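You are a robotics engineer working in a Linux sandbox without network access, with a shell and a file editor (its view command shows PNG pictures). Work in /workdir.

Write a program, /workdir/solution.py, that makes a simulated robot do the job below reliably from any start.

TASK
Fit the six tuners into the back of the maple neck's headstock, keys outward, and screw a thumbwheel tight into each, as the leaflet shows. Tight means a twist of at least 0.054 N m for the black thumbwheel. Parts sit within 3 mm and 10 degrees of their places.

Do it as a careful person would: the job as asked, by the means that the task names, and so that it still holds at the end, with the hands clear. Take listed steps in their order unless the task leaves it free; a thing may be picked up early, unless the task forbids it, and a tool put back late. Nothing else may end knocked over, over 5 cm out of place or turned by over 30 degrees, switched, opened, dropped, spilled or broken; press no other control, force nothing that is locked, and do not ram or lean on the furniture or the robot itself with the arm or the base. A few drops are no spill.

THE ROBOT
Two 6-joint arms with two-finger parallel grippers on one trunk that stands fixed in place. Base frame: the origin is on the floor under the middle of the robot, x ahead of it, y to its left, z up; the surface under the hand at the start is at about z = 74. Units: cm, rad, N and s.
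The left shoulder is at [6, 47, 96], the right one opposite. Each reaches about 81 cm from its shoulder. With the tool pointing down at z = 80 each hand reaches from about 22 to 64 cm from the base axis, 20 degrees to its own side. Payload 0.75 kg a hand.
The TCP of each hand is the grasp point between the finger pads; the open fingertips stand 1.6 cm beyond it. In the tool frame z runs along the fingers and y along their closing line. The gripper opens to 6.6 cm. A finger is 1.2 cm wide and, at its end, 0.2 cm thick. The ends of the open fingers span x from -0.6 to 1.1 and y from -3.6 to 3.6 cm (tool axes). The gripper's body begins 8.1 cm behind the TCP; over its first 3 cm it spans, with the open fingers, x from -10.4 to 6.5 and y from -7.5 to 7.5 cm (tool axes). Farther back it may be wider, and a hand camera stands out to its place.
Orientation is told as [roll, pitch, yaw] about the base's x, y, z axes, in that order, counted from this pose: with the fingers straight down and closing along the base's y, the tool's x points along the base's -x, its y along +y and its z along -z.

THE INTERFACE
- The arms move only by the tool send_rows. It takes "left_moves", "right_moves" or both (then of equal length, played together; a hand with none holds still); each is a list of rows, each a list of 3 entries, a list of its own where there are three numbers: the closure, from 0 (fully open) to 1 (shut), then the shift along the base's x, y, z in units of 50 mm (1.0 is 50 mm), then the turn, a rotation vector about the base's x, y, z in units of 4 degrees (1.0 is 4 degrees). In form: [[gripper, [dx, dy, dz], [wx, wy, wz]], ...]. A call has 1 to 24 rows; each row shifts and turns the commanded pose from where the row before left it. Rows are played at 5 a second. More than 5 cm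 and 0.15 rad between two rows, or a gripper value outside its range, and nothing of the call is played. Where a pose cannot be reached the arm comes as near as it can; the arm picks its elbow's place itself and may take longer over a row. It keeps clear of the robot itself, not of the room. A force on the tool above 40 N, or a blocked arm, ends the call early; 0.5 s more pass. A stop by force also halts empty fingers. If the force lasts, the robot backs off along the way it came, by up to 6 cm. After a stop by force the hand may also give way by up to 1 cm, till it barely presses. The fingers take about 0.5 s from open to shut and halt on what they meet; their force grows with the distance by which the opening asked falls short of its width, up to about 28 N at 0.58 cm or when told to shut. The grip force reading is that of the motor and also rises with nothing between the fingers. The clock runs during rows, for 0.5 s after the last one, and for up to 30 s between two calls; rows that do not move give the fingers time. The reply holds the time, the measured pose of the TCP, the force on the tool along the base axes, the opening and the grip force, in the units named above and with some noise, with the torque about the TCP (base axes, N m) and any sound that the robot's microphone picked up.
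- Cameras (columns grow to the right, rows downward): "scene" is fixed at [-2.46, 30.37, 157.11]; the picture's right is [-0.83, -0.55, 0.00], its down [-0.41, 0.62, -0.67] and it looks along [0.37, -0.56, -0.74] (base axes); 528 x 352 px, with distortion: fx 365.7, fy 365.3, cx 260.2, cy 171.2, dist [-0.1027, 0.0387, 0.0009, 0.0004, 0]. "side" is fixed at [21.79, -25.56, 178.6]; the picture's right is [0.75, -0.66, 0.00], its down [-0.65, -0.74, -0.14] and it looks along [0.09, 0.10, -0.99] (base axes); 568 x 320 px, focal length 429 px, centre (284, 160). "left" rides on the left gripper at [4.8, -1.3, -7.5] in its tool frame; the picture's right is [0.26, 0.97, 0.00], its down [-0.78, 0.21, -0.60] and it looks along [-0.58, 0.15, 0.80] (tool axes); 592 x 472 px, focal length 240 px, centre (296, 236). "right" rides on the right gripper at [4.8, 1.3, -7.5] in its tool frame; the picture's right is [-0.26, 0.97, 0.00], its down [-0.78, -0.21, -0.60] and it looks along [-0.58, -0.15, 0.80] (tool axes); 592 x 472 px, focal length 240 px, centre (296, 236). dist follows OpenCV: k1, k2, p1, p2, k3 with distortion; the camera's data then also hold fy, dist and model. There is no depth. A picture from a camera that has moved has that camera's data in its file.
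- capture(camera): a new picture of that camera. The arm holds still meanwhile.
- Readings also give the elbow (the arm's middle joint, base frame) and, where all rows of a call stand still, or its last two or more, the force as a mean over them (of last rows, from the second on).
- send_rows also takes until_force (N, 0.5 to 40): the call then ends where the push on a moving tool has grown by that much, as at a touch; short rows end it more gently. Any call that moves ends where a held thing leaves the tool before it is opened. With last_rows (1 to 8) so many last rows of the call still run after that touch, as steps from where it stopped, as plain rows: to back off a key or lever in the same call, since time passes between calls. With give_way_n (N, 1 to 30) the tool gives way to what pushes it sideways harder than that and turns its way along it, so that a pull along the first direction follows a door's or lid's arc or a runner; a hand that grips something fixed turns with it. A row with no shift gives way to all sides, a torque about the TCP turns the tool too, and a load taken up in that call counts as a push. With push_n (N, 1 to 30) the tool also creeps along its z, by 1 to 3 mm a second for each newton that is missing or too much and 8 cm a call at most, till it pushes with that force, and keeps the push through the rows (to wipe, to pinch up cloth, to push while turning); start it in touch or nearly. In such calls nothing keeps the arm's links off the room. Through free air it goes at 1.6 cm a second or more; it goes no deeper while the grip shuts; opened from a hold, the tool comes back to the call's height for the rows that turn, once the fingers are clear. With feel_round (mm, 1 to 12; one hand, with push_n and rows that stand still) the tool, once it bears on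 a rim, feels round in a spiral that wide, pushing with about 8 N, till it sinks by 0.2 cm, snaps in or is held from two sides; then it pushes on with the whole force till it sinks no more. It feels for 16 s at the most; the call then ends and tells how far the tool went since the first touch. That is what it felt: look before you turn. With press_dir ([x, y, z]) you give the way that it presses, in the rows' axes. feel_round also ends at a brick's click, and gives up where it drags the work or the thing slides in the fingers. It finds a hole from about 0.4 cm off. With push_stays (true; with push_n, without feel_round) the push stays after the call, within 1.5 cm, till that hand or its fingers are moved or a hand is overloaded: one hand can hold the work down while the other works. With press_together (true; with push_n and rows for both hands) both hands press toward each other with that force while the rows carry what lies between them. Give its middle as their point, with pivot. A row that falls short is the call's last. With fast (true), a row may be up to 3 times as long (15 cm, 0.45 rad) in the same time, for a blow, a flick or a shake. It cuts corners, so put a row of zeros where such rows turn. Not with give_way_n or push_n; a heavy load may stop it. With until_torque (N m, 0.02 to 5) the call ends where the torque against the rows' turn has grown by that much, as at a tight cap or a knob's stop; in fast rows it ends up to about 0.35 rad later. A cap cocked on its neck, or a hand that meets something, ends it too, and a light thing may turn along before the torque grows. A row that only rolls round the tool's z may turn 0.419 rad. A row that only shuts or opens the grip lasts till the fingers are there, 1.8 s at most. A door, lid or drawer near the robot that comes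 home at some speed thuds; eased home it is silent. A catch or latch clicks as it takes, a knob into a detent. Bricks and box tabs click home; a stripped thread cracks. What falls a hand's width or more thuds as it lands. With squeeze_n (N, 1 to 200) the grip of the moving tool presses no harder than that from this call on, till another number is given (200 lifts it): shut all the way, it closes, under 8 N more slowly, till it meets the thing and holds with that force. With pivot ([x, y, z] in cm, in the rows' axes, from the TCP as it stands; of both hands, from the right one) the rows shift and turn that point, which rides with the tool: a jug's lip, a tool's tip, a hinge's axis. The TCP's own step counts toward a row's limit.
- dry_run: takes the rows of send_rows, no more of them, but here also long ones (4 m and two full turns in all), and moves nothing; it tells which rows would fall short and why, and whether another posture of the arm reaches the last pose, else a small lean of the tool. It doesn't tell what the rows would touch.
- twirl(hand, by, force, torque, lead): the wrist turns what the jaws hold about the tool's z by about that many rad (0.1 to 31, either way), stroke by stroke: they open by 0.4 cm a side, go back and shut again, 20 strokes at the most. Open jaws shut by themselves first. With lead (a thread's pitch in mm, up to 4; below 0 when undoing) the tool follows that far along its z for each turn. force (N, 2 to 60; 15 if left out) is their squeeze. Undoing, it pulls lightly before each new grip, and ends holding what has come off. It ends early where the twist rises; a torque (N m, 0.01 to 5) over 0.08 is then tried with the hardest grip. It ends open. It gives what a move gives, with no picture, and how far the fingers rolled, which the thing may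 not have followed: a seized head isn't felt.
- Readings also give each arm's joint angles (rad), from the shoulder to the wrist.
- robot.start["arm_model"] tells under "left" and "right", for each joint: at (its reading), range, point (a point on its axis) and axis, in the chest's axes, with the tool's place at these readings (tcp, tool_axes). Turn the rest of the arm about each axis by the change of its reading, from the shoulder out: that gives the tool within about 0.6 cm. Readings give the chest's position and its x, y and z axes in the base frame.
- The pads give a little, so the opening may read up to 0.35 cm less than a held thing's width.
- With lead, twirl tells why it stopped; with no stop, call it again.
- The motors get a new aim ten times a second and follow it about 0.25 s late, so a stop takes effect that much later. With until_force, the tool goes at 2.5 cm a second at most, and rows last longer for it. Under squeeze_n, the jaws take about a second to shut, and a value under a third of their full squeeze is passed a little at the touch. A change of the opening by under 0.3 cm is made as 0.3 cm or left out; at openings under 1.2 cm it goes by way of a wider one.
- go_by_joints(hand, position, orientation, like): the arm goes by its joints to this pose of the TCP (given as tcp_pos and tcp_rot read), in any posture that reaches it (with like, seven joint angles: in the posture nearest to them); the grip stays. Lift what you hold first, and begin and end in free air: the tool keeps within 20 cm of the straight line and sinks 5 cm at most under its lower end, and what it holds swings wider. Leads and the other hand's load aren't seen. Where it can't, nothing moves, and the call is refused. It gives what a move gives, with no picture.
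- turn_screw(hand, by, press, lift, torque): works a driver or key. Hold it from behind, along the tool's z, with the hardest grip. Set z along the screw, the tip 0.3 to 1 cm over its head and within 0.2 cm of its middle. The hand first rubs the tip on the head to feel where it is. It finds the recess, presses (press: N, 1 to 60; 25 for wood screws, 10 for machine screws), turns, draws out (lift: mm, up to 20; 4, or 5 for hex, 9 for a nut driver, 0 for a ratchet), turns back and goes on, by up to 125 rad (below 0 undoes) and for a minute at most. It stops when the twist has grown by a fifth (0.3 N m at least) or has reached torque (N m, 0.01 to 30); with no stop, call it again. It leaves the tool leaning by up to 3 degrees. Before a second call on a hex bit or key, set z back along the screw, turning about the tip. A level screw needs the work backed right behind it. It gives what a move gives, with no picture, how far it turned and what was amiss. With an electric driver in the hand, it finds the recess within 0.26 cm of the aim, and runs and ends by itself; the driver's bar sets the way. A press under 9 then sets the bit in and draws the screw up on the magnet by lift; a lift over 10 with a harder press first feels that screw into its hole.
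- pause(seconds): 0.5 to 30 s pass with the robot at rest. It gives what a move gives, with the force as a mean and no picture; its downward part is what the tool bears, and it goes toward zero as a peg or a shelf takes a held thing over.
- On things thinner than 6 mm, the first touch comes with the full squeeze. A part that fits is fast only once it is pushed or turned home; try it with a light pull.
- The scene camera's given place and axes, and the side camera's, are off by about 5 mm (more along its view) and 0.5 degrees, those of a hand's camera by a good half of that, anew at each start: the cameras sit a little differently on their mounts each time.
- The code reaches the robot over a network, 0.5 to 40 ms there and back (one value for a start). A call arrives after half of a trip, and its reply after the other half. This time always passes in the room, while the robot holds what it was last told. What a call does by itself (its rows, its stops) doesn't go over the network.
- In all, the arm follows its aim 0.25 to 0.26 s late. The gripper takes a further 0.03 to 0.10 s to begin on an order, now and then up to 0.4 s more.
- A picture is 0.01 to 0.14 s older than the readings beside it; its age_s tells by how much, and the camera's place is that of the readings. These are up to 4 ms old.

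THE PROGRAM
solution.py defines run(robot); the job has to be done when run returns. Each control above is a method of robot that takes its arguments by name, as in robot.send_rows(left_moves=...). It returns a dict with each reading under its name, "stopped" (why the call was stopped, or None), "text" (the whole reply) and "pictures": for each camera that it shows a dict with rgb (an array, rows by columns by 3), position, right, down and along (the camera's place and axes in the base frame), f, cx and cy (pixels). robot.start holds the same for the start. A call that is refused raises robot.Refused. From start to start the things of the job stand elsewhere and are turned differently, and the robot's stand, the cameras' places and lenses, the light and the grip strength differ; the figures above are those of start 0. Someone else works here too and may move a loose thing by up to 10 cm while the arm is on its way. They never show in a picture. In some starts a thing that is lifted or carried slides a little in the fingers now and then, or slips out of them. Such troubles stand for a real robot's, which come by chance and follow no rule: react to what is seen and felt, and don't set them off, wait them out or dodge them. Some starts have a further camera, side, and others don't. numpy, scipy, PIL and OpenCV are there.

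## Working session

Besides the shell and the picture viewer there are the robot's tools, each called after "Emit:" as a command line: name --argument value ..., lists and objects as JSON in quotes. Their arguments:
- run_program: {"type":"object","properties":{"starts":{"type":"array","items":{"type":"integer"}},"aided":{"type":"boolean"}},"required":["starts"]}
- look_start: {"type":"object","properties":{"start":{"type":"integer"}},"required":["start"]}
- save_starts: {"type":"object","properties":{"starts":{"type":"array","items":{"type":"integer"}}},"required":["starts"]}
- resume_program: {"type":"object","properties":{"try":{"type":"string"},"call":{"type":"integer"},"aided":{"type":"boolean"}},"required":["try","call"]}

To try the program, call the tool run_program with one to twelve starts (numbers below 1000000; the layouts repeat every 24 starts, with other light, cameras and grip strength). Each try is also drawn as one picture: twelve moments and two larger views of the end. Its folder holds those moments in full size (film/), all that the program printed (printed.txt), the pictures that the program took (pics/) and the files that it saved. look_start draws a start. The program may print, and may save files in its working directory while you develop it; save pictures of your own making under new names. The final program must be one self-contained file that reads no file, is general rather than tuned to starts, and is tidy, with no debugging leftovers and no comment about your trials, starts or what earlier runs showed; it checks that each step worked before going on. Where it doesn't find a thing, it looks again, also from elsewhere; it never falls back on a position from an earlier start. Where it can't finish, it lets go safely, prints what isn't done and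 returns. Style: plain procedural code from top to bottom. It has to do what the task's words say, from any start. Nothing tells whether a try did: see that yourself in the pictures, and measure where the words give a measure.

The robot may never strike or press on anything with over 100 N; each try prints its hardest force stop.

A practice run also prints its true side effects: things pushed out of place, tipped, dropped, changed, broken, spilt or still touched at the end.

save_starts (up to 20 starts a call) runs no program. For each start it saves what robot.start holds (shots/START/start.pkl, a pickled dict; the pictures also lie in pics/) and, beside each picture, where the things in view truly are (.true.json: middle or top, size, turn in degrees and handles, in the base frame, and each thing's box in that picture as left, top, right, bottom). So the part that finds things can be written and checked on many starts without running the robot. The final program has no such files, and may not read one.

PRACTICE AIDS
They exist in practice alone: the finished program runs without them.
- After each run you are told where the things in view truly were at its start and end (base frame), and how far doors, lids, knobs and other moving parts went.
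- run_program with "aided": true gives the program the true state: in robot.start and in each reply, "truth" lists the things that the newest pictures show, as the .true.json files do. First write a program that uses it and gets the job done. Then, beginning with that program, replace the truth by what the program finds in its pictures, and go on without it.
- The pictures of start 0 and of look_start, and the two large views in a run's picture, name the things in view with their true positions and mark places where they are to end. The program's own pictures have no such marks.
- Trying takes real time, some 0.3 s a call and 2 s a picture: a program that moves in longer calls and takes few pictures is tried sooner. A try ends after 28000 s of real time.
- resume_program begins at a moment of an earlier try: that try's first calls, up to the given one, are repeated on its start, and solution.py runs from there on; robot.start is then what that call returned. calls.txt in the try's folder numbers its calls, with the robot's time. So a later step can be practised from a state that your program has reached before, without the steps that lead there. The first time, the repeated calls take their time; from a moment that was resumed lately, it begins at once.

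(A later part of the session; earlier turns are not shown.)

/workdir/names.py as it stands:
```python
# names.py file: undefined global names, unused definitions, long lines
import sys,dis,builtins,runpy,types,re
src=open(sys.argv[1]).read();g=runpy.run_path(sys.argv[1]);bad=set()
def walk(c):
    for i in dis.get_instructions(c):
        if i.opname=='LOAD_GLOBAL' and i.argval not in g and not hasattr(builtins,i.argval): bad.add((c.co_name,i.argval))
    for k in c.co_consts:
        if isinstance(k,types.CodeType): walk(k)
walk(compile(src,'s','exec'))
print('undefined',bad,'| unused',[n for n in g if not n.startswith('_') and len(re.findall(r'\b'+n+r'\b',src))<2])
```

Emit:
run_program --starts '[201,202,203,204,205,206,207,208,209,210,211,212]' --aided true

```text
start 201: the program ran to its end; ended at 2691 s after 1335 calls; force stops 0; side effects: none; picture: runs/049_start201/film.png
truly, at the start (base frame, cm): treble side tuner middle [41.1, 0.3, 76.6], turned -91.0 degrees; treble side tuner middle [41.0, -5.2, 76.6], turned -91.0 degrees; treble side tuner middle [41.0, -10.7, 76.6], turned -91.0 degrees; bass side tuner middle [33.7, 0.3, 76.6], turned -91.0 degrees; bass side tuner middle [33.7, -5.2, 76.6], turned -91.0 degrees; bass side tuner middle [33.6, -10.7, 76.6], turned -91.0 degrees; black thumbwheel middle [46.5, -18.6, 74.8], turned -58.0 degrees; black thumbwheel middle [42.4, -17.8, 74.8], turned 161.0 degrees; black thumbwheel middle [37.9, -37.3, 74.8], turned -131.0 degrees; black thumbwheel middle [46.2, -24.5, 74.8], turned 177.0 degrees; black thumbwheel middle [46.9, -29.3, 74.8], turned 4.0 degrees; black thumbwheel middle [45.8, -38.4, 74.8], turned 147.0 degrees; tuner block middle [37.4, -5.4, 75.6],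 turned -91.0 degrees; red tape gun middle [45.6, 19.4, 76.9], turned 2.0 degrees; thumbwheel block middle [38.3, -27.0, 74.8], turned -90.0 degrees; maple guitar neck middle [54.3, -29.2, 77.6], turned -90.0 degrees
truly, at the end (base frame, cm): treble side tuner middle [58.6, 0.3, 78.0], turned -94.0 degrees; treble side tuner middle [58.6, -7.7, 78.0], turned -94.0 degrees; treble side tuner middle [58.6, -3.7, 78.0], turned -93.0 degrees; bass side tuner middle [50.3, -3.5, 78.0], turned -94.0 degrees; bass side tuner middle [50.2, -7.5, 78.0], turned -94.0 degrees; bass side tuner middle [50.3, 0.5, 78.0], turned -94.0 degrees; black thumbwheel middle [57.1, -0.1, 80.0], turned 0.0 degrees; black thumbwheel middle [57.1, -4.1, 80.0], turned 130.0 degrees; black thumbwheel middle [51.7, -4.1, 80.0], turned -174.0 degrees; black thumbwheel middle [51.7, -0.1, 80.0], turned -137.0 degrees; black thumbwheel middle [57.1, -8.1, 80.0], turned 78.0 degrees; black thumbwheel middle [51.7, -8.1, 80.0], turned 34.0 degrees; maple guitar neck middle [54.3, -28.3, 77.6], turned -90.0 degrees; thumbwheel block middle [38.3, -27.0, 74.8], turned -90.0 degrees; brown carton right bottom flap middle [34.8, 39.0, 74.4], turned to -0.0 degrees (shut 90.0, open 0.0); brown carton back bottom flap middle [34.4, 42.5, 75.1], turned to 0.0 degrees (shut 90.0, open 0.0)
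truly, parts that move: brown carton right bottom flap turns from 90 (shut) to 0 (open) degrees: -0 at the start, -0 to -0 on the way, -0 at the end; brown carton back bottom flap turns from 90 (shut) to 0 (open) degrees: 0 at the start, 0 to 0 on the way, 0 at the end
END MARK 333333 turns[3.7 3.8 3.8 4.  3.9 3.9] 2690.9

start 202: the program ran to its end; ended at 2631 s after 1297 calls; force stops 2, the hardest at 40 N; side effects: none; picture: runs/049_start202/film.png
truly, at the start (base frame, cm): treble side tuner middle [40.5, 0.0, 76.6], turned -90.0 degrees; treble side tuner middle [40.5, -5.5, 76.6], turned -90.0 degrees; treble side tuner middle [35.8, -17.0, 75.3], turned 145.0 degrees; bass side tuner middle [32.4, 6.9, 75.3], turned -53.0 degrees; bass side tuner middle [33.1, -5.5, 76.6], turned -90.0 degrees; bass side tuner middle [33.1, -11.0, 76.6], turned -90.0 degrees; black thumbwheel middle [36.2, -35.9, 74.8], turned 112.0 degrees; black thumbwheel middle [29.5, -18.9, 74.8], turned 166.0 degrees; black thumbwheel middle [29.3, -23.2, 74.8], turned 97.0 degrees; black thumbwheel middle [28.1, -29.8, 74.8], turned -89.0 degrees; black thumbwheel middle [46.3, -43.6, 74.8], turned 17.0 degrees; black thumbwheel middle [46.2, -32.3, 74.8], turned -7.0 degrees; tuner block middle [36.8, -5.7, 75.6], turned -90.0 degrees; red tape gun middle [45.7, 19.4, 76.9], turned 2.0 degrees; thumbwheel block middle [38.3, -27.0, 74.8], turned -90.0 degrees; maple guitar neck middle [54.3, -29.2, 77.6], turned -90.0 degrees
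truly, at the end (base frame, cm): treble side tuner middle [58.6, 0.4, 78.0], turned -94.0 degrees; treble side tuner middle [58.5, -3.6, 78.0], turned -93.0 degrees; treble side tuner middle [58.5, -7.6, 78.0], turned -93.0 degrees; bass side tuner middle [50.2, -7.4, 78.0], turned -94.0 degrees; bass side tuner middle [50.2, 0.5, 78.0], turned -94.0 degrees; bass side tuner middle [50.2, -3.5, 78.0], turned -94.0 degrees; black thumbwheel middle [51.7, -4.0, 80.0], turned 58.0 degrees; black thumbwheel middle [51.7, 0.0, 80.0], turned -156.0 degrees; black thumbwheel middle [57.0, -8.0, 80.0], turned 136.0 degrees; black thumbwheel middle [51.6, -8.0, 80.0], turned 4.0 degrees; black thumbwheel middle [57.1, 0.0, 80.0], turned 116.0 degrees; black thumbwheel middle [57.0, -4.0, 80.0], turned 62.0 degrees; maple guitar neck middle [54.3, -28.2, 77.6], turned -90.0 degrees; thumbwheel block middle [38.3, -27.0, 74.8], turned -90.0 degrees; brown carton right bottom flap middle [34.8, 39.0, 74.4], turned to -0.0 degrees (shut 90.0, open 0.0); brown carton back bottom flap middle [34.4, 42.5, 75.1], turned to 0.0 degrees (shut 90.0, open 0.0)
truly, parts that move: brown carton right bottom flap turns from 90 (shut) to 0 (open) degrees: -0 at the start, -0 to -0 on the way, -0 at the end; brown carton back bottom flap turns from 90 (shut) to 0 (open) degrees: 0 at the start, 0 to 0 on the way, 0 at the end; brown carton right wall turns from 90 (shut) to 0 (open) degrees: 2 at the start, 2 to 2 on the way, 2 at the end
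END MARK 333333 turns[4.  3.8 3.8 4.  3.9 4. ] 2631.1

start 203: the program ran to its end; ended at 2870 s after 1417 calls; force stops 0; side effects: none; picture: runs/049_start203/film.png
truly, at the start (base frame, cm): treble side tuner middle [40.2, -2.5, 76.6], turned -100.0 degrees; treble side tuner middle [39.3, -7.9, 76.6], turned -100.0 degrees; treble side tuner middle [38.3, -13.3, 76.6], turned -100.0 degrees; bass side tuner middle [41.9, 6.2, 75.3], turned 8.0 degrees; bass side tuner middle [32.0, -6.6, 76.6], turned -100.0 degrees; bass side tuner middle [31.1, -12.0, 76.6], turned -100.0 degrees; black thumbwheel middle [44.5, -16.8, 74.8], turned -118.0 degrees; black thumbwheel middle [46.0, -22.1, 74.8], turned -132.0 degrees; black thumbwheel middle [42.4, -41.3, 74.8], turned -20.0 degrees; black thumbwheel middle [46.5, -35.3, 74.8], turned 156.0 degrees; black thumbwheel middle [44.9, -26.8, 74.8], turned -88.0 degrees; black thumbwheel middle [30.5, -33.8, 74.8], turned 51.0 degrees; tuner block middle [35.6, -7.4, 75.6], turned -100.0 degrees; thumbwheel block middle [38.3, -27.0, 74.8], turned -90.0 degrees; maple guitar neck middle [54.3, -29.2, 77.6], turned -90.0 degrees; red tape gun middle [45.7, 19.4, 76.9], turned 2.0 degrees
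truly, at the end (base frame, cm): treble side tuner middle [58.5, -0.1, 78.0], turned -94.0 degrees; treble side tuner middle [58.5, -4.1, 78.0], turned -93.0 degrees; treble side tuner middle [58.5, -8.1, 78.0], turned -94.0 degrees; bass side tuner middle [50.2, -8.0, 78.0], turned -93.0 degrees; bass side tuner middle [50.2, 0.0, 78.0], turned -94.0 degrees; bass side tuner middle [50.2, -4.0, 78.0], turned -94.0 degrees; black thumbwheel middle [51.6, -8.5, 80.0], turned -71.0 degrees; black thumbwheel middle [57.0, -0.5, 80.0], turned -95.0 degrees; black thumbwheel middle [57.0, -8.5, 80.0], turned 56.0 degrees; black thumbwheel middle [57.0, -4.5, 80.0], turned 136.0 degrees; black thumbwheel middle [51.6, -4.5, 80.0], turned -69.0 degrees; black thumbwheel middle [51.6, -0.5, 80.0], turned 124.0 degrees; maple guitar neck middle [54.3, -28.7, 77.6], turned -90.0 degrees; thumbwheel block middle [38.3, -27.0, 74.8], turned -90.0 degrees; brown carton right bottom flap middle [34.8, 39.0, 74.4], turned to -0.0 degrees (shut 90.0, open 0.0); brown carton back bottom flap middle [34.4, 42.5, 75.1], turned to 0.0 degrees (shut 90.0, open 0.0)
truly, parts that move: brown carton right bottom flap turns from 90 (shut) to 0 (open) degrees: -0 at the start, -0 to -0 on the way, -0 at the end; brown carton back bottom flap turns from 90 (shut) to 0 (open) degrees: 0 at the start, 0 to 0 on the way, 0 at the end; brown carton right wall turns from 90 (shut) to 0 (open) degrees: 2 at the start, 2 to 2 on the way, 2 at the end
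END MARK 333333 turns[4.  3.8 3.8 4.  3.9 3.7] 2870.3

start 204: the program ran to its end; ended at 2896 s after 1449 calls; force stops 0; side effects: none; picture: runs/049_start204/film.png
truly, at the start (base frame, cm): treble side tuner middle [45.1, 6.9, 75.3], turned -3.0 degrees; treble side tuner middle [40.5, -5.5, 76.6], turned -90.0 degrees; treble side tuner middle [40.5, -11.0, 76.6], turned -90.0 degrees; bass side tuner middle [35.5, 6.5, 75.3], turned -29.0 degrees; bass side tuner middle [33.1, -5.5, 76.6], turned -90.0 degrees; bass side tuner middle [36.5, -17.4, 74.8], turned -36.0 degrees; black thumbwheel middle [29.2, -15.6, 74.8], turned 91.0 degrees; black thumbwheel middle [39.2, -40.6, 74.8], turned -168.0 degrees; black thumbwheel middle [33.5, -37.0, 74.8], turned 86.0 degrees; black thumbwheel middle [46.5, -37.2, 74.8], turned -167.0 degrees; black thumbwheel middle [28.6, -25.0, 74.8], turned -161.0 degrees; black thumbwheel middle [46.1, -28.7, 74.8], turned 65.0 degrees; tuner block middle [36.8, -5.7, 75.6], turned -90.0 degrees; red tape gun middle [45.7, 19.4, 76.9], turned 2.0 degrees; thumbwheel block middle [38.3, -27.0, 74.8], turned -90.0 degrees; maple guitar neck middle [54.3, -29.2, 77.6], turned -90.0 degrees
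truly, at the end (base frame, cm): treble side tuner middle [58.4, -8.2, 78.0], turned -94.0 degrees; treble side tuner middle [58.4, -0.2, 78.0], turned -94.0 degrees; treble side tuner middle [58.4, -4.2, 78.0], turned -93.0 degrees; bass side tuner middle [50.1, -8.1, 78.0], turned -94.0 degrees; bass side tuner middle [50.1, -0.1, 78.0], turned -94.0 degrees; bass side tuner middle [50.1, -4.1, 78.0], turned -94.0 degrees; black thumbwheel middle [51.5, -4.6, 80.0], turned -160.0 degrees; black thumbwheel middle [56.9, -4.6, 80.0], turned -82.0 degrees; black thumbwheel middle [56.9, -8.6, 80.0], turned 40.0 degrees; black thumbwheel middle [56.9, -0.6, 80.0], turned -81.0 degrees; black thumbwheel middle [51.5, -0.6, 80.0], turned 114.0 degrees; black thumbwheel middle [51.5, -8.6, 80.0], turned 161.0 degrees; maple guitar neck middle [54.2, -28.9, 77.6], turned -90.0 degrees; thumbwheel block middle [38.3, -27.0, 74.8], turned -90.0 degrees; brown carton right bottom flap middle [34.8, 39.0, 74.4], turned to -0.0 degrees (shut 90.0, open 0.0); brown carton back bottom flap middle [34.4, 42.5, 75.1], turned to 0.0 degrees (shut 90.0, open 0.0)
truly, parts that move: brown carton right bottom flap turns from 90 (shut) to 0 (open) degrees: -0 at the start, -0 to -0 on the way, -0 at the end; brown carton back bottom flap turns from 90 (shut) to 0 (open) degrees: 0 at the start, 0 to 0 on the way, 0 at the end; brown carton right wall turns from 90 (shut) to 0 (open) degrees: 2 at the start, 2 to 2 on the way, 2 at the end
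END MARK 333333 turns[4.  3.8 3.8 4.  3.9 4. ] 2896.2

start 205: the program ran to its end; ended at 2612 s after 1314 calls; force stops 1, the hardest at 40 N; side effects: none; picture: runs/049_start205/film.png
truly, at the start (base frame, cm): treble side tuner middle [44.5, 4.1, 76.6], turned -96.0 degrees; treble side tuner middle [43.9, -1.4, 76.6], turned -96.0 degrees; treble side tuner middle [43.3, -6.9, 76.6], turned -96.0 degrees; bass side tuner middle [37.2, 4.9, 76.6], turned -96.0 degrees; bass side tuner middle [36.6, -0.6, 76.6], turned -96.0 degrees; bass side tuner middle [36.0, -6.1, 76.6], turned -96.0 degrees; black thumbwheel middle [46.3, -24.8, 74.8], turned 157.0 degrees; black thumbwheel middle [41.0, -49.0, 74.8], turned 150.0 degrees; black thumbwheel middle [30.5, -44.6, 74.8], turned 21.0 degrees; black thumbwheel middle [30.5, -14.4, 74.8], turned 82.0 degrees; black thumbwheel middle [46.2, -29.9, 74.8], turned 152.0 degrees; black thumbwheel middle [28.5, -33.1, 74.8], turned 7.0 degrees; maple guitar neck middle [54.3, -29.2, 77.6], turned -90.0 degrees; thumbwheel block middle [38.3, -27.0, 74.8], turned -90.0 degrees; tuner block middle [40.2, -1.2, 75.6], turned -96.0 degrees; red tape gun middle [45.7, 19.4, 76.9], turned 2.0 degrees
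truly, at the end (base frame, cm): treble side tuner middle [58.6, -8.2, 78.0], turned -94.0 degrees; treble side tuner middle [58.6, -0.2, 78.0], turned -94.0 degrees; treble side tuner middle [58.6, -4.2, 78.0], turned -93.0 degrees; bass side tuner middle [50.2, -8.1, 78.0], turned -91.0 degrees; bass side tuner middle [50.2, -4.0, 78.0], turned -94.0 degrees; bass side tuner middle [50.2, 0.0, 78.0], turned -94.0 degrees; black thumbwheel middle [57.1, -0.6, 80.0], turned -127.0 degrees; black thumbwheel middle [51.7, -0.6, 80.0], turned -108.0 degrees; black thumbwheel middle [51.7, -8.5, 80.0], turned -49.0 degrees; black thumbwheel middle [57.1, -4.6, 80.0], turned 149.0 degrees; black thumbwheel middle [57.1, -8.6, 80.0], turned -163.0 degrees; black thumbwheel middle [51.7, -4.6, 80.0], turned -26.0 degrees; maple guitar neck middle [54.3, -28.8, 77.6], turned -90.0 degrees; thumbwheel block middle [38.3, -27.0, 74.8], turned -90.0 degrees; brown carton right bottom flap middle [34.8, 39.0, 74.4], turned to -0.0 degrees (shut 90.0, open 0.0); brown carton back bottom flap middle [34.4, 42.5, 75.1], turned to 0.0 degrees (shut 90.0, open 0.0)
truly, parts that move: brown carton right bottom flap turns from 90 (shut) to 0 (open) degrees: -0 at the start, -0 to -0 on the way, -0 at the end; brown carton back bottom flap turns from 90 (shut) to 0 (open) degrees: 0 at the start, 0 to 0 on the way, 0 at the end; brown carton right wall turns from 90 (shut) to 0 (open) degrees: 2 at the start, 2 to 2 on the way, 2 at the end
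END MARK 333333 turns[4.  3.8 3.8 4.  4.  3.7] 2611.7

start 206: the program ran to its end; ended at 2805 s after 1317 calls; force stops 0; side effects: none; picture: runs/049_start206/film.png
truly, at the start (base frame, cm): treble side tuner middle [42.3, 0.4, 75.3], turned 52.0 degrees; treble side tuner middle [40.5, -5.5, 76.6], turned -90.0 degrees; treble side tuner middle [31.3, -16.7, 75.3], turned -105.0 degrees; bass side tuner middle [42.3, 7.7, 75.3], turned 169.0 degrees; bass side tuner middle [33.1, -5.5, 76.6], turned -90.0 degrees; bass side tuner middle [33.1, -11.0, 76.6], turned -90.0 degrees; black thumbwheel middle [45.3, -15.8, 74.8], turned -118.0 degrees; black thumbwheel middle [40.0, -20.1, 75.6], turned -81.0 degrees; black thumbwheel middle [47.0, -35.1, 74.8], turned 38.0 degrees; black thumbwheel middle [29.1, -22.5, 74.8], turned 142.0 degrees; black thumbwheel middle [43.1, -40.3, 74.8], turned 122.0 degrees; black thumbwheel middle [37.0, -40.3, 74.8], turned -92.0 degrees; tuner block middle [36.8, -5.8, 75.6], turned -90.0 degrees; red tape gun middle [45.7, 19.4, 76.9], turned 2.0 degrees; thumbwheel block middle [38.3, -27.0, 74.8], turned -90.0 degrees; maple guitar neck middle [54.3, -29.2, 77.6], turned -90.0 degrees
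truly, at the end (base frame, cm): treble side tuner middle [58.4, -7.6, 78.0], turned -93.0 degrees; treble side tuner middle [58.4, 0.4, 78.0], turned -94.0 degrees; treble side tuner middle [58.4, -3.6, 78.0], turned -93.0 degrees; bass side tuner middle [50.1, -7.5, 78.0], turned -94.0 degrees; bass side tuner middle [50.1, -3.5, 78.0], turned -94.0 degrees; bass side tuner middle [50.1, 0.5, 78.0], turned -94.0 degrees; black thumbwheel middle [56.9, -4.0, 80.0], turned -69.0 degrees; black thumbwheel middle [51.5, -8.0, 80.0], turned -57.0 degrees; black thumbwheel middle [56.9, -8.0, 80.0], turned 108.0 degrees; black thumbwheel middle [51.5, 0.0, 80.0], turned 70.0 degrees; black thumbwheel middle [56.9, 0.0, 80.0], turned 68.0 degrees; black thumbwheel middle [51.5, -4.0, 80.0], turned -25.0 degrees; maple guitar neck middle [54.2, -28.2, 77.6], turned -90.0 degrees; thumbwheel block middle [38.4, -27.3, 74.8], turned -90.0 degrees; brown carton right bottom flap middle [34.8, 39.0, 74.4], turned to -0.0 degrees (shut 90.0, open 0.0); brown carton back bottom flap middle [34.4, 42.5, 75.1], turned to 0.0 degrees (shut 90.0, open 0.0)
truly, parts that move: brown carton right bottom flap turns from 90 (shut) to 0 (open) degrees: -0 at the start, -0 to -0 on the way, -0 at the end; brown carton back bottom flap turns from 90 (shut) to 0 (open) degrees: 0 at the start, 0 to 0 on the way, 0 at the end; brown carton right wall turns from 90 (shut) to 0 (open) degrees: 2 at the start, 2 to 2 on the way, 2 at the end
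END MARK 333333 turns[3.8 3.8 3.9 4.  3.8 3.8] 2805.2

start 207: the program ran to its end; ended at 2650 s after 1269 calls; force stops 0; side effects: none; picture: runs/049_start207/film.png
truly, at the start (base frame, cm): treble side tuner middle [37.8, 4.6, 75.3], turned 176.0 degrees; treble side tuner middle [42.3, -5.2, 76.6], turned -88.0 degrees; treble side tuner middle [42.5, -10.7, 76.6], turned -88.0 degrees; bass side tuner middle [34.8, 0.0, 76.6], turned -88.0 degrees; bass side tuner middle [35.0, -5.5, 76.6], turned -88.0 degrees; bass side tuner middle [35.2, -11.0, 76.6], turned -88.0 degrees; black thumbwheel middle [43.0, -21.3, 74.9], turned -25.0 degrees; black thumbwheel middle [40.2, -40.1, 74.8], turned 91.0 degrees; black thumbwheel middle [33.2, -38.8, 74.8], turned -100.0 degrees; black thumbwheel middle [29.4, -5.9, 74.8], turned 54.0 degrees; black thumbwheel middle [28.5, -15.2, 74.8], turned 3.0 degrees; black thumbwheel middle [30.0, -19.6, 74.8], turned -57.0 degrees; tuner block middle [38.7, -5.6, 75.6], turned -88.0 degrees; thumbwheel block middle [39.1, -28.2, 74.8], turned -111.0 degrees; maple guitar neck middle [54.3, -29.2, 77.6], turned -90.0 degrees; red tape gun middle [45.7, 19.4, 76.9], turned 2.0 degrees
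truly, at the end (base frame, cm): treble side tuner middle [58.5, -7.9, 78.0], turned -94.0 degrees; treble side tuner middle [58.5, -3.9, 78.0], turned -93.0 degrees; treble side tuner middle [58.5, 0.1, 78.0], turned -94.0 degrees; bass side tuner middle [50.1, -3.7, 78.0], turned -93.0 degrees; bass side tuner middle [50.1, -7.7, 78.0], turned -94.0 degrees; bass side tuner middle [50.1, 0.3, 78.0], turned -94.0 degrees; black thumbwheel middle [51.6, -8.2, 80.0], turned 6.0 degrees; black thumbwheel middle [57.0, -0.2, 80.0], turned 42.0 degrees; black thumbwheel middle [51.6, -4.2, 80.0], turned -171.0 degrees; black thumbwheel middle [57.0, -4.2, 80.0], turned -7.0 degrees; black thumbwheel middle [57.0, -8.2, 80.0], turned -71.0 degrees; black thumbwheel middle [51.6, -0.2, 80.0], turned -160.0 degrees; maple guitar neck middle [54.3, -28.5, 77.6], turned -90.0 degrees; thumbwheel block middle [39.1, -28.2, 74.8], turned -111.0 degrees; brown carton right bottom flap middle [34.8, 39.0, 74.4], turned to -0.0 degrees (shut 90.0, open 0.0); brown carton back bottom flap middle [34.4, 42.5, 75.1], turned to 0.0 degrees (shut 90.0, open 0.0)
truly, parts that move: brown carton right bottom flap turns from 90 (shut) to 0 (open) degrees: -0 at the start, -0 to -0 on the way, -0 at the end; brown carton back bottom flap turns from 90 (shut) to 0 (open) degrees: 0 at the start, 0 to 0 on the way, 0 at the end; brown carton right wall turns from 90 (shut) to 0 (open) degrees: 2 at the start, 2 to 2 on the way, 2 at the end
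END MARK 333333 turns[3.7 3.8 3.9 4.  3.8 3.7] 2649.9

start 208: the program ran to its end; ended at 2437 s after 1199 calls; force stops 1, the hardest at 40 N; side effects: none; picture: runs/049_start208/film.png
truly, at the start (base frame, cm): treble side tuner middle [41.6, 3.0, 76.6], turned -69.0 degrees; treble side tuner middle [43.6, -2.1, 76.6], turned -69.0 degrees; treble side tuner middle [45.5, -7.2, 76.6], turned -69.0 degrees; bass side tuner middle [34.7, 0.3, 76.6], turned -69.0 degrees; bass side tuner middle [36.7, -4.8, 76.6], turned -69.0 degrees; bass side tuner middle [38.7, -9.9, 76.6], turned -69.0 degrees; black thumbwheel middle [29.3, -26.8, 74.8], turned -71.0 degrees; black thumbwheel middle [33.1, -17.1, 74.8], turned 41.0 degrees; black thumbwheel middle [45.1, -23.3, 74.8], turned 152.0 degrees; black thumbwheel middle [45.5, -34.7, 74.8], turned -112.0 degrees; black thumbwheel middle [45.3, -45.4, 74.8], turned -42.0 degrees; black thumbwheel middle [46.0, -27.2, 74.8], turned 174.0 degrees; tuner block middle [40.2, -3.6, 75.6], turned -69.0 degrees; maple guitar neck middle [54.3, -29.2, 77.6], turned -90.0 degrees; thumbwheel block middle [38.3, -27.0, 74.8], turned -90.0 degrees; red tape gun middle [45.7, 19.4, 76.9], turned 2.0 degrees
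truly, at the end (base frame, cm): treble side tuner middle [58.6, -3.8, 78.0], turned -93.0 degrees; treble side tuner middle [58.6, 0.2, 78.0], turned -94.0 degrees; treble side tuner middle [58.6, -7.8, 78.0], turned -93.0 degrees; bass side tuner middle [50.3, -3.6, 78.0], turned -94.0 degrees; bass side tuner middle [50.2, -7.6, 78.0], turned -94.0 degrees; bass side tuner middle [50.3, 0.4, 78.0], turned -94.0 degrees; black thumbwheel middle [51.7, -8.2, 80.0], turned -84.0 degrees; black thumbwheel middle [51.7, -4.2, 80.0], turned 39.0 degrees; black thumbwheel middle [57.1, -8.2, 80.0], turned -175.0 degrees; black thumbwheel middle [57.1, -0.2, 80.0], turned -145.0 degrees; black thumbwheel middle [57.1, -4.2, 80.0], turned 62.0 degrees; black thumbwheel middle [51.7, -0.2, 80.0], turned -142.0 degrees; maple guitar neck middle [54.3, -28.4, 77.6], turned -90.0 degrees; thumbwheel block middle [38.3, -27.0, 74.8], turned -90.0 degrees; brown carton right bottom flap middle [34.8, 39.0, 74.4], turned to -0.0 degrees (shut 90.0, open 0.0); tuner leaflet middle [73.1, -28.6, 87.3], turned -91.0 degrees
truly, parts that move: brown carton right bottom flap turns from 90 (shut) to 0 (open) degrees: -0 at the start, -0 to -0 on the way, -0 at the end; brown carton back bottom flap turns from 90 (shut) to 0 (open) degrees: 0 at the start, 0 to 0 on the way, 0 at the end
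END MARK 333333 turns[4.  3.8 3.8 4.  3.9 3.7] 2437.3

start 209: the program ran to its end; ended at 2697 s after 1324 calls; force stops 0; side effects: none; picture: runs/049_start209/film.png
truly, at the start (base frame, cm): treble side tuner middle [38.7, -3.1, 76.6], turned -103.0 degrees; treble side tuner middle [37.4, -8.5, 76.6], turned -103.0 degrees; treble side tuner middle [36.1, -13.8, 76.6], turned -103.0 degrees; bass side tuner middle [32.4, 4.9, 75.3], turned -81.0 degrees; bass side tuner middle [30.2, -6.7, 76.6], turned -103.0 degrees; bass side tuner middle [28.9, -12.1, 76.6], turned -103.0 degrees; black thumbwheel middle [42.7, -19.5, 74.8], turned -36.0 degrees; black thumbwheel middle [33.6, -39.4, 74.8], turned 125.0 degrees; black thumbwheel middle [46.2, -15.0, 74.8], turned -95.0 degrees; black thumbwheel middle [29.0, -26.0, 74.8], turned 79.0 degrees; black thumbwheel middle [38.4, -39.7, 74.8], turned -57.0 degrees; black thumbwheel middle [45.0, -38.7, 74.8], turned 62.0 degrees; tuner block middle [33.8, -7.8, 75.6], turned -103.0 degrees; red tape gun middle [45.7, 19.4, 76.9], turned 2.0 degrees; thumbwheel block middle [38.3, -27.0, 74.8], turned -90.0 degrees; maple guitar neck middle [54.3, -29.2, 77.6], turned -90.0 degrees
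truly, at the end (base frame, cm): treble side tuner middle [58.5, -4.0, 78.0], turned -93.0 degrees; treble side tuner middle [58.5, -8.0, 78.0], turned -93.0 degrees; treble side tuner middle [58.6, 0.0, 78.0], turned -94.0 degrees; bass side tuner middle [50.2, -7.8, 78.0], turned -94.0 degrees; bass side tuner middle [50.2, -3.8, 78.0], turned -94.0 degrees; bass side tuner middle [50.2, 0.2, 78.0], turned -94.0 degrees; black thumbwheel middle [51.7, -4.4, 80.0], turned -69.0 degrees; black thumbwheel middle [51.6, -8.4, 80.0], turned -166.0 degrees; black thumbwheel middle [57.0, -4.4, 80.0], turned -49.0 degrees; black thumbwheel middle [51.6, -0.4, 80.0], turned -15.0 degrees; black thumbwheel middle [57.0, -8.4, 80.0], turned -108.0 degrees; black thumbwheel middle [57.0, -0.3, 80.0], turned -171.0 degrees; maple guitar neck middle [54.3, -28.6, 77.6], turned -90.0 degrees; thumbwheel block middle [38.3, -27.1, 74.8], turned -90.0 degrees; brown carton right bottom flap middle [34.8, 39.0, 74.4], turned to -0.0 degrees (shut 90.0, open 0.0); brown carton back bottom flap middle [34.4, 42.5, 75.1], turned to 0.0 degrees (shut 90.0, open 0.0)
truly, parts that move: brown carton right bottom flap turns from 90 (shut) to 0 (open) degrees: -0 at the start, -0 to -0 on the way, -0 at the end; brown carton back bottom flap turns from 90 (shut) to 0 (open) degrees: 0 at the start, 0 to 0 on the way, 0 at the end; brown carton right wall turns from 90 (shut) to 0 (open) degrees: 2 at the start, 2 to 2 on the way, 2 at the end
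END MARK 333333 turns[3.7 3.8 3.8 4.  3.9 3.9] 2697.4

start 210: the program ran to its end; ended at 3204 s after 1628 calls; force stops 0; side effects: none; picture: runs/049_start210/film.png
truly, at the start (base frame, cm): treble side tuner middle [40.5, 0.0, 76.6], turned -90.0 degrees; treble side tuner middle [40.5, -5.5, 76.6], turned -90.0 degrees; treble side tuner middle [30.1, -17.5, 75.3], turned 16.0 degrees; bass side tuner middle [37.8, 7.1, 75.3], turned -118.0 degrees; bass side tuner middle [33.1, -5.5, 76.6], turned -90.0 degrees; bass side tuner middle [33.1, -11.0, 76.6], turned -90.0 degrees; black thumbwheel middle [46.3, -20.7, 74.8], turned -35.0 degrees; black thumbwheel middle [45.0, -27.4, 74.8], turned 127.0 degrees; black thumbwheel middle [43.5, -15.8, 74.8], turned -73.0 degrees; black thumbwheel middle [30.6, -25.0, 74.8], turned -146.0 degrees; black thumbwheel middle [39.1, -40.2, 74.8], turned -113.0 degrees; tuner block middle [36.8, -5.7, 75.6], turned -90.0 degrees; thumbwheel block middle [38.3, -27.0, 74.8], turned -90.0 degrees; maple guitar neck middle [54.3, -29.2, 77.6], turned -90.0 degrees; red tape gun middle [45.7, 19.4, 76.9], turned 2.0 degrees; tuner leaflet middle [74.7, -17.1, 87.3], turned -90.0 degrees
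truly, at the end (base frame, cm): treble side tuner middle [58.6, -7.8, 78.0], turned -94.0 degrees; treble side tuner middle [58.6, 0.2, 78.0], turned -94.0 degrees; treble side tuner middle [58.6, -3.8, 78.0], turned -94.0 degrees; bass side tuner middle [50.2, -7.6, 78.0], turned -94.0 degrees; bass side tuner middle [50.2, -3.6, 78.0], turned -93.0 degrees; bass side tuner middle [50.3, 0.4, 78.0], turned -94.0 degrees; black thumbwheel middle [57.1, -0.1, 80.0], turned 28.0 degrees; black thumbwheel middle [51.7, -4.1, 80.0], turned -77.0 degrees; black thumbwheel middle [57.1, -4.1, 80.0], turned -120.0 degrees; black thumbwheel middle [51.7, -8.1, 80.0], turned 56.0 degrees; black thumbwheel middle [51.7, -0.1, 80.0], turned -89.0 degrees; black thumbwheel middle [57.1, -8.1, 80.0], turned -27.0 degrees; maple guitar neck middle [54.3, -28.4, 77.6], turned -90.0 degrees; thumbwheel block middle [38.3, -27.0, 74.8], turned -90.0 degrees; brown carton right bottom flap middle [34.8, 39.0, 74.4], turned to -0.0 degrees (shut 90.0, open 0.0); brown carton back bottom flap middle [34.4, 42.5, 75.1], turned to 0.0 degrees (shut 90.0, open 0.0)
truly, parts that move: brown carton right bottom flap turns from 90 (shut) to 0 (open) degrees: -0 at the start, -0 to -0 on the way, -0 at the end; brown carton back bottom flap turns from 90 (shut) to 0 (open) degrees: 0 at the start, 0 to 0 on the way, 0 at the end; brown carton right wall turns from 90 (shut) to 0 (open) degrees: 2 at the start, 2 to 2 on the way, 2 at the end
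END MARK 333333 turns[4.  4.  3.8 4.  3.8 3.9] 3203.8

start 211: the program ran to its end; ended at 2664 s after 1281 calls; force stops 0; side effects: none; picture: runs/049_start211/film.png
truly, at the start (base frame, cm): treble side tuner middle [42.5, 0.0, 76.6], turned -88.0 degrees; treble side tuner middle [42.7, -5.5, 76.6], turned -88.0 degrees; treble side tuner middle [42.9, -11.0, 76.6], turned -88.0 degrees; bass side tuner middle [35.2, -0.2, 76.6], turned -88.0 degrees; bass side tuner middle [35.3, -5.7, 76.6], turned -88.0 degrees; bass side tuner middle [35.5, -11.2, 76.6], turned -88.0 degrees; black thumbwheel middle [30.6, -29.2, 74.8], turned 130.0 degrees; black thumbwheel middle [32.7, -49.2, 74.8], turned 9.0 degrees; black thumbwheel middle [34.3, -19.4, 74.8], turned 49.0 degrees; black thumbwheel middle [47.2, -26.2, 74.8], turned 173.0 degrees; black thumbwheel middle [27.5, -38.0, 74.8], turned 161.0 degrees; black thumbwheel middle [46.2, -32.8, 74.8], turned 77.0 degrees; tuner block middle [39.0, -5.8, 75.6], turned -88.0 degrees; red tape gun middle [45.7, 14.4, 76.9], turned 2.0 degrees; thumbwheel block middle [38.3, -32.0, 74.8], turned -90.0 degrees; maple guitar neck middle [54.3, -34.2, 77.6], turned -90.0 degrees
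truly, at the end (base frame, cm): treble side tuner middle [58.6, -8.6, 78.0], turned -94.0 degrees; treble side tuner middle [58.6, -4.6, 78.0], turned -94.0 degrees; treble side tuner middle [58.6, -12.6, 78.0], turned -94.0 degrees; bass side tuner middle [50.2, -8.4, 78.0], turned -94.0 degrees; bass side tuner middle [50.3, -4.4, 78.0], turned -94.0 degrees; bass side tuner middle [50.2, -12.4, 78.0], turned -94.0 degrees; black thumbwheel middle [57.1, -13.0, 80.0], turned 85.0 degrees; black thumbwheel middle [51.7, -9.0, 80.0], turned 20.0 degrees; black thumbwheel middle [57.1, -5.0, 80.0], turned -1.0 degrees; black thumbwheel middle [51.7, -13.0, 80.0], turned -45.0 degrees; black thumbwheel middle [51.7, -5.0, 80.0], turned 67.0 degrees; black thumbwheel middle [57.1, -9.0, 80.0], turned 126.0 degrees; maple guitar neck middle [54.3, -33.2, 77.6], turned -90.0 degrees; thumbwheel block middle [38.3, -32.0, 74.8], turned -90.0 degrees; brown carton back bottom flap middle [34.4, 37.5, 75.1], turned to 0.0 degrees (shut 90.0, open 0.0); brown carton right bottom flap middle [34.8, 34.0, 74.4], turned to -0.0 degrees (shut 90.0, open 0.0)
truly, parts that move: brown carton back bottom flap turns from 90 (shut) to 0 (open) degrees: 0 at the start, 0 to 0 on the way, 0 at the end; brown carton right bottom flap turns from 90 (shut) to 0 (open) degrees: -0 at the start, -0 to -0 on the way, -0 at the end; brown carton right wall turns from 90 (shut) to 0 (open) degrees: 2 at the start, 2 to 2 on the way, 2 at the end
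END MARK 333333 turns[4.  3.9 3.9 4.  3.8 3.8] 2664.0

start 212: the program ran to its end; ended at 2620 s after 1286 calls; force stops 0; side effects: none; picture: runs/049_start212/film.png
truly, at the start (base frame, cm): treble side tuner middle [45.1, 1.9, 75.3], turned -116.0 degrees; treble side tuner middle [40.5, -5.5, 76.6], turned -90.0 degrees; treble side tuner middle [40.5, -11.0, 76.6], turned -90.0 degrees; bass side tuner middle [38.7, 6.6, 75.3], turned -81.0 degrees; bass side tuner middle [33.1, -5.5, 76.6], turned -90.0 degrees; bass side tuner middle [33.1, -11.0, 76.6], turned -90.0 degrees; black thumbwheel middle [29.6, -15.7, 74.8], turned 35.0 degrees; black thumbwheel middle [45.6, -19.8, 74.8], turned 5.0 degrees; black thumbwheel middle [47.0, -41.7, 74.8], turned 100.0 degrees; black thumbwheel middle [29.3, -20.1, 74.8], turned 104.0 degrees; black thumbwheel middle [33.1, -37.9, 74.8], turned -43.0 degrees; black thumbwheel middle [40.1, -39.8, 74.8], turned 106.0 degrees; tuner block middle [36.8, -5.8, 75.6], turned -90.0 degrees; red tape gun middle [45.7, 19.4, 76.9], turned 2.0 degrees; maple guitar neck middle [54.3, -29.2, 77.6], turned -90.0 degrees; thumbwheel block middle [38.3, -27.0, 74.8], turned -90.0 degrees
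truly, at the end (base frame, cm): treble side tuner middle [58.4, -8.0, 78.0], turned -93.0 degrees; treble side tuner middle [58.4, -4.0, 78.0], turned -93.0 degrees; treble side tuner middle [58.4, 0.0, 78.0], turned -94.0 degrees; bass side tuner middle [50.1, -7.8, 78.0], turned -94.0 degrees; bass side tuner middle [50.1, -3.8, 78.0], turned -94.0 degrees; bass side tuner middle [50.1, 0.2, 78.0], turned -94.0 degrees; black thumbwheel middle [51.5, -0.4, 80.0], turned 78.0 degrees; black thumbwheel middle [56.9, -0.3, 80.0], turned 66.0 degrees; black thumbwheel middle [56.9, -8.3, 80.0], turned 158.0 degrees; black thumbwheel middle [51.5, -4.4, 80.0], turned 147.0 degrees; black thumbwheel middle [51.5, -8.4, 80.0], turned -80.0 degrees; black thumbwheel middle [56.9, -4.4, 80.0], turned 72.0 degrees; maple guitar neck middle [54.2, -28.6, 77.6], turned -90.0 degrees; thumbwheel block middle [38.3, -27.0, 74.8], turned -90.0 degrees; brown carton right bottom flap middle [34.8, 39.0, 74.4], turned to -0.0 degrees (shut 90.0, open 0.0); brown carton back bottom flap middle [34.4, 42.5, 75.1], turned to 0.0 degrees (shut 90.0, open 0.0)
truly, parts that move: brown carton right bottom flap turns from 90 (shut) to 0 (open) degrees: -0 at the start, -0 to -0 on the way, -0 at the end; brown carton back bottom flap turns from 90 (shut) to 0 (open) degrees: 0 at the start, 0 to 0 on the way, 0 at the end; brown carton right wall turns from 90 (shut) to 0 (open) degrees: 2 at the start, 2 to 2 on the way, 2 at the end
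END MARK 333333 turns[4.  3.8 3.7 4.  3.9 3.9] 2620.3
```

```bash
cd /workdir && ls && wc -l sol.py && python3 names.py sol.py && diff <(cat src/[a-h]_*.py) <(cat src_v8/[a-h]_*.py) && echo same
```

```text
an.sh
b.sh
carres.pkl
carries.pkl
e1.py
e10.py
e11.py
e12.py
e13.py
e14.py
e15.py
e16.py
e17.py
e18.py
e19.py
e2.py
e20.py
e21.py
e22.py
e23.py
e24.py
e25.py
e26.py
e27.py
e28.py
e29.py
e3.py
e4.py
e5.py
e6.py
e7.py
e8.py
e9.py
ed.py
g_031.pkl
g_045.pkl
holds.pkl
hovers.pkl
lg.sh
lib0.py
lib1.py
lib1_old.py
list.py
mk.py
mod0.py
mont.py
names.py
o1.txt
o2.txt
off.py
out.txt
p1.py
p10.py
p11.py
p12.py
p2.py
p3.py
p4.py
pics
rev.pkl
rs.py
runs
sh.py
sheet.py
shots
sight.pkl
sm.sh
sol.py
solution.py
src
src_v1
src_v2
src_v3
src_v4
src_v5
src_v6
src_v7
src_v8
st_031.pkl
st_045.pkl
start0
steps.pkl
strokes.pkl
t1.py
t10.py
t11.py
t2.py
t20.py
t21.py
t22.py
t23.py
t24.py
t25.py
t26.py
t27.py
t28.py
t29.py
t3.py
t30.py
t31.py
t32.py
t33.py
t34.py
t4.py
t40.py
t41.py
t42.py
t43.py
t44.py
t45.py
t46.py
t47.py
t48.py
t49.py
t5.py
t50.py
t51.py
t52.py
t53.py
t54.py
t55.py
t56.py
t57.py
t58.py
t6.py
t60.py
t61.py
t62.py
t63.py
t64.py
t65.py
t66.py
t67.py
t68.py
t69.py
t7.py
t70.py
t71.py
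t72.py
t73.py
t74.py
t75.py
t76.py
t77.py
t78.py
t79.py
t8.py
t80.py
t81.py
t82.py
t83.py
t84.py
t85.py
t86.py
t87.py
t9.py
t90.py
t91.py
t92.py
t93.py
t94.py
t95.py
t96.py
t97.py
t98.py
v
vis0.py
1759 sol.py
undefined set() | unused ['run']
same
```

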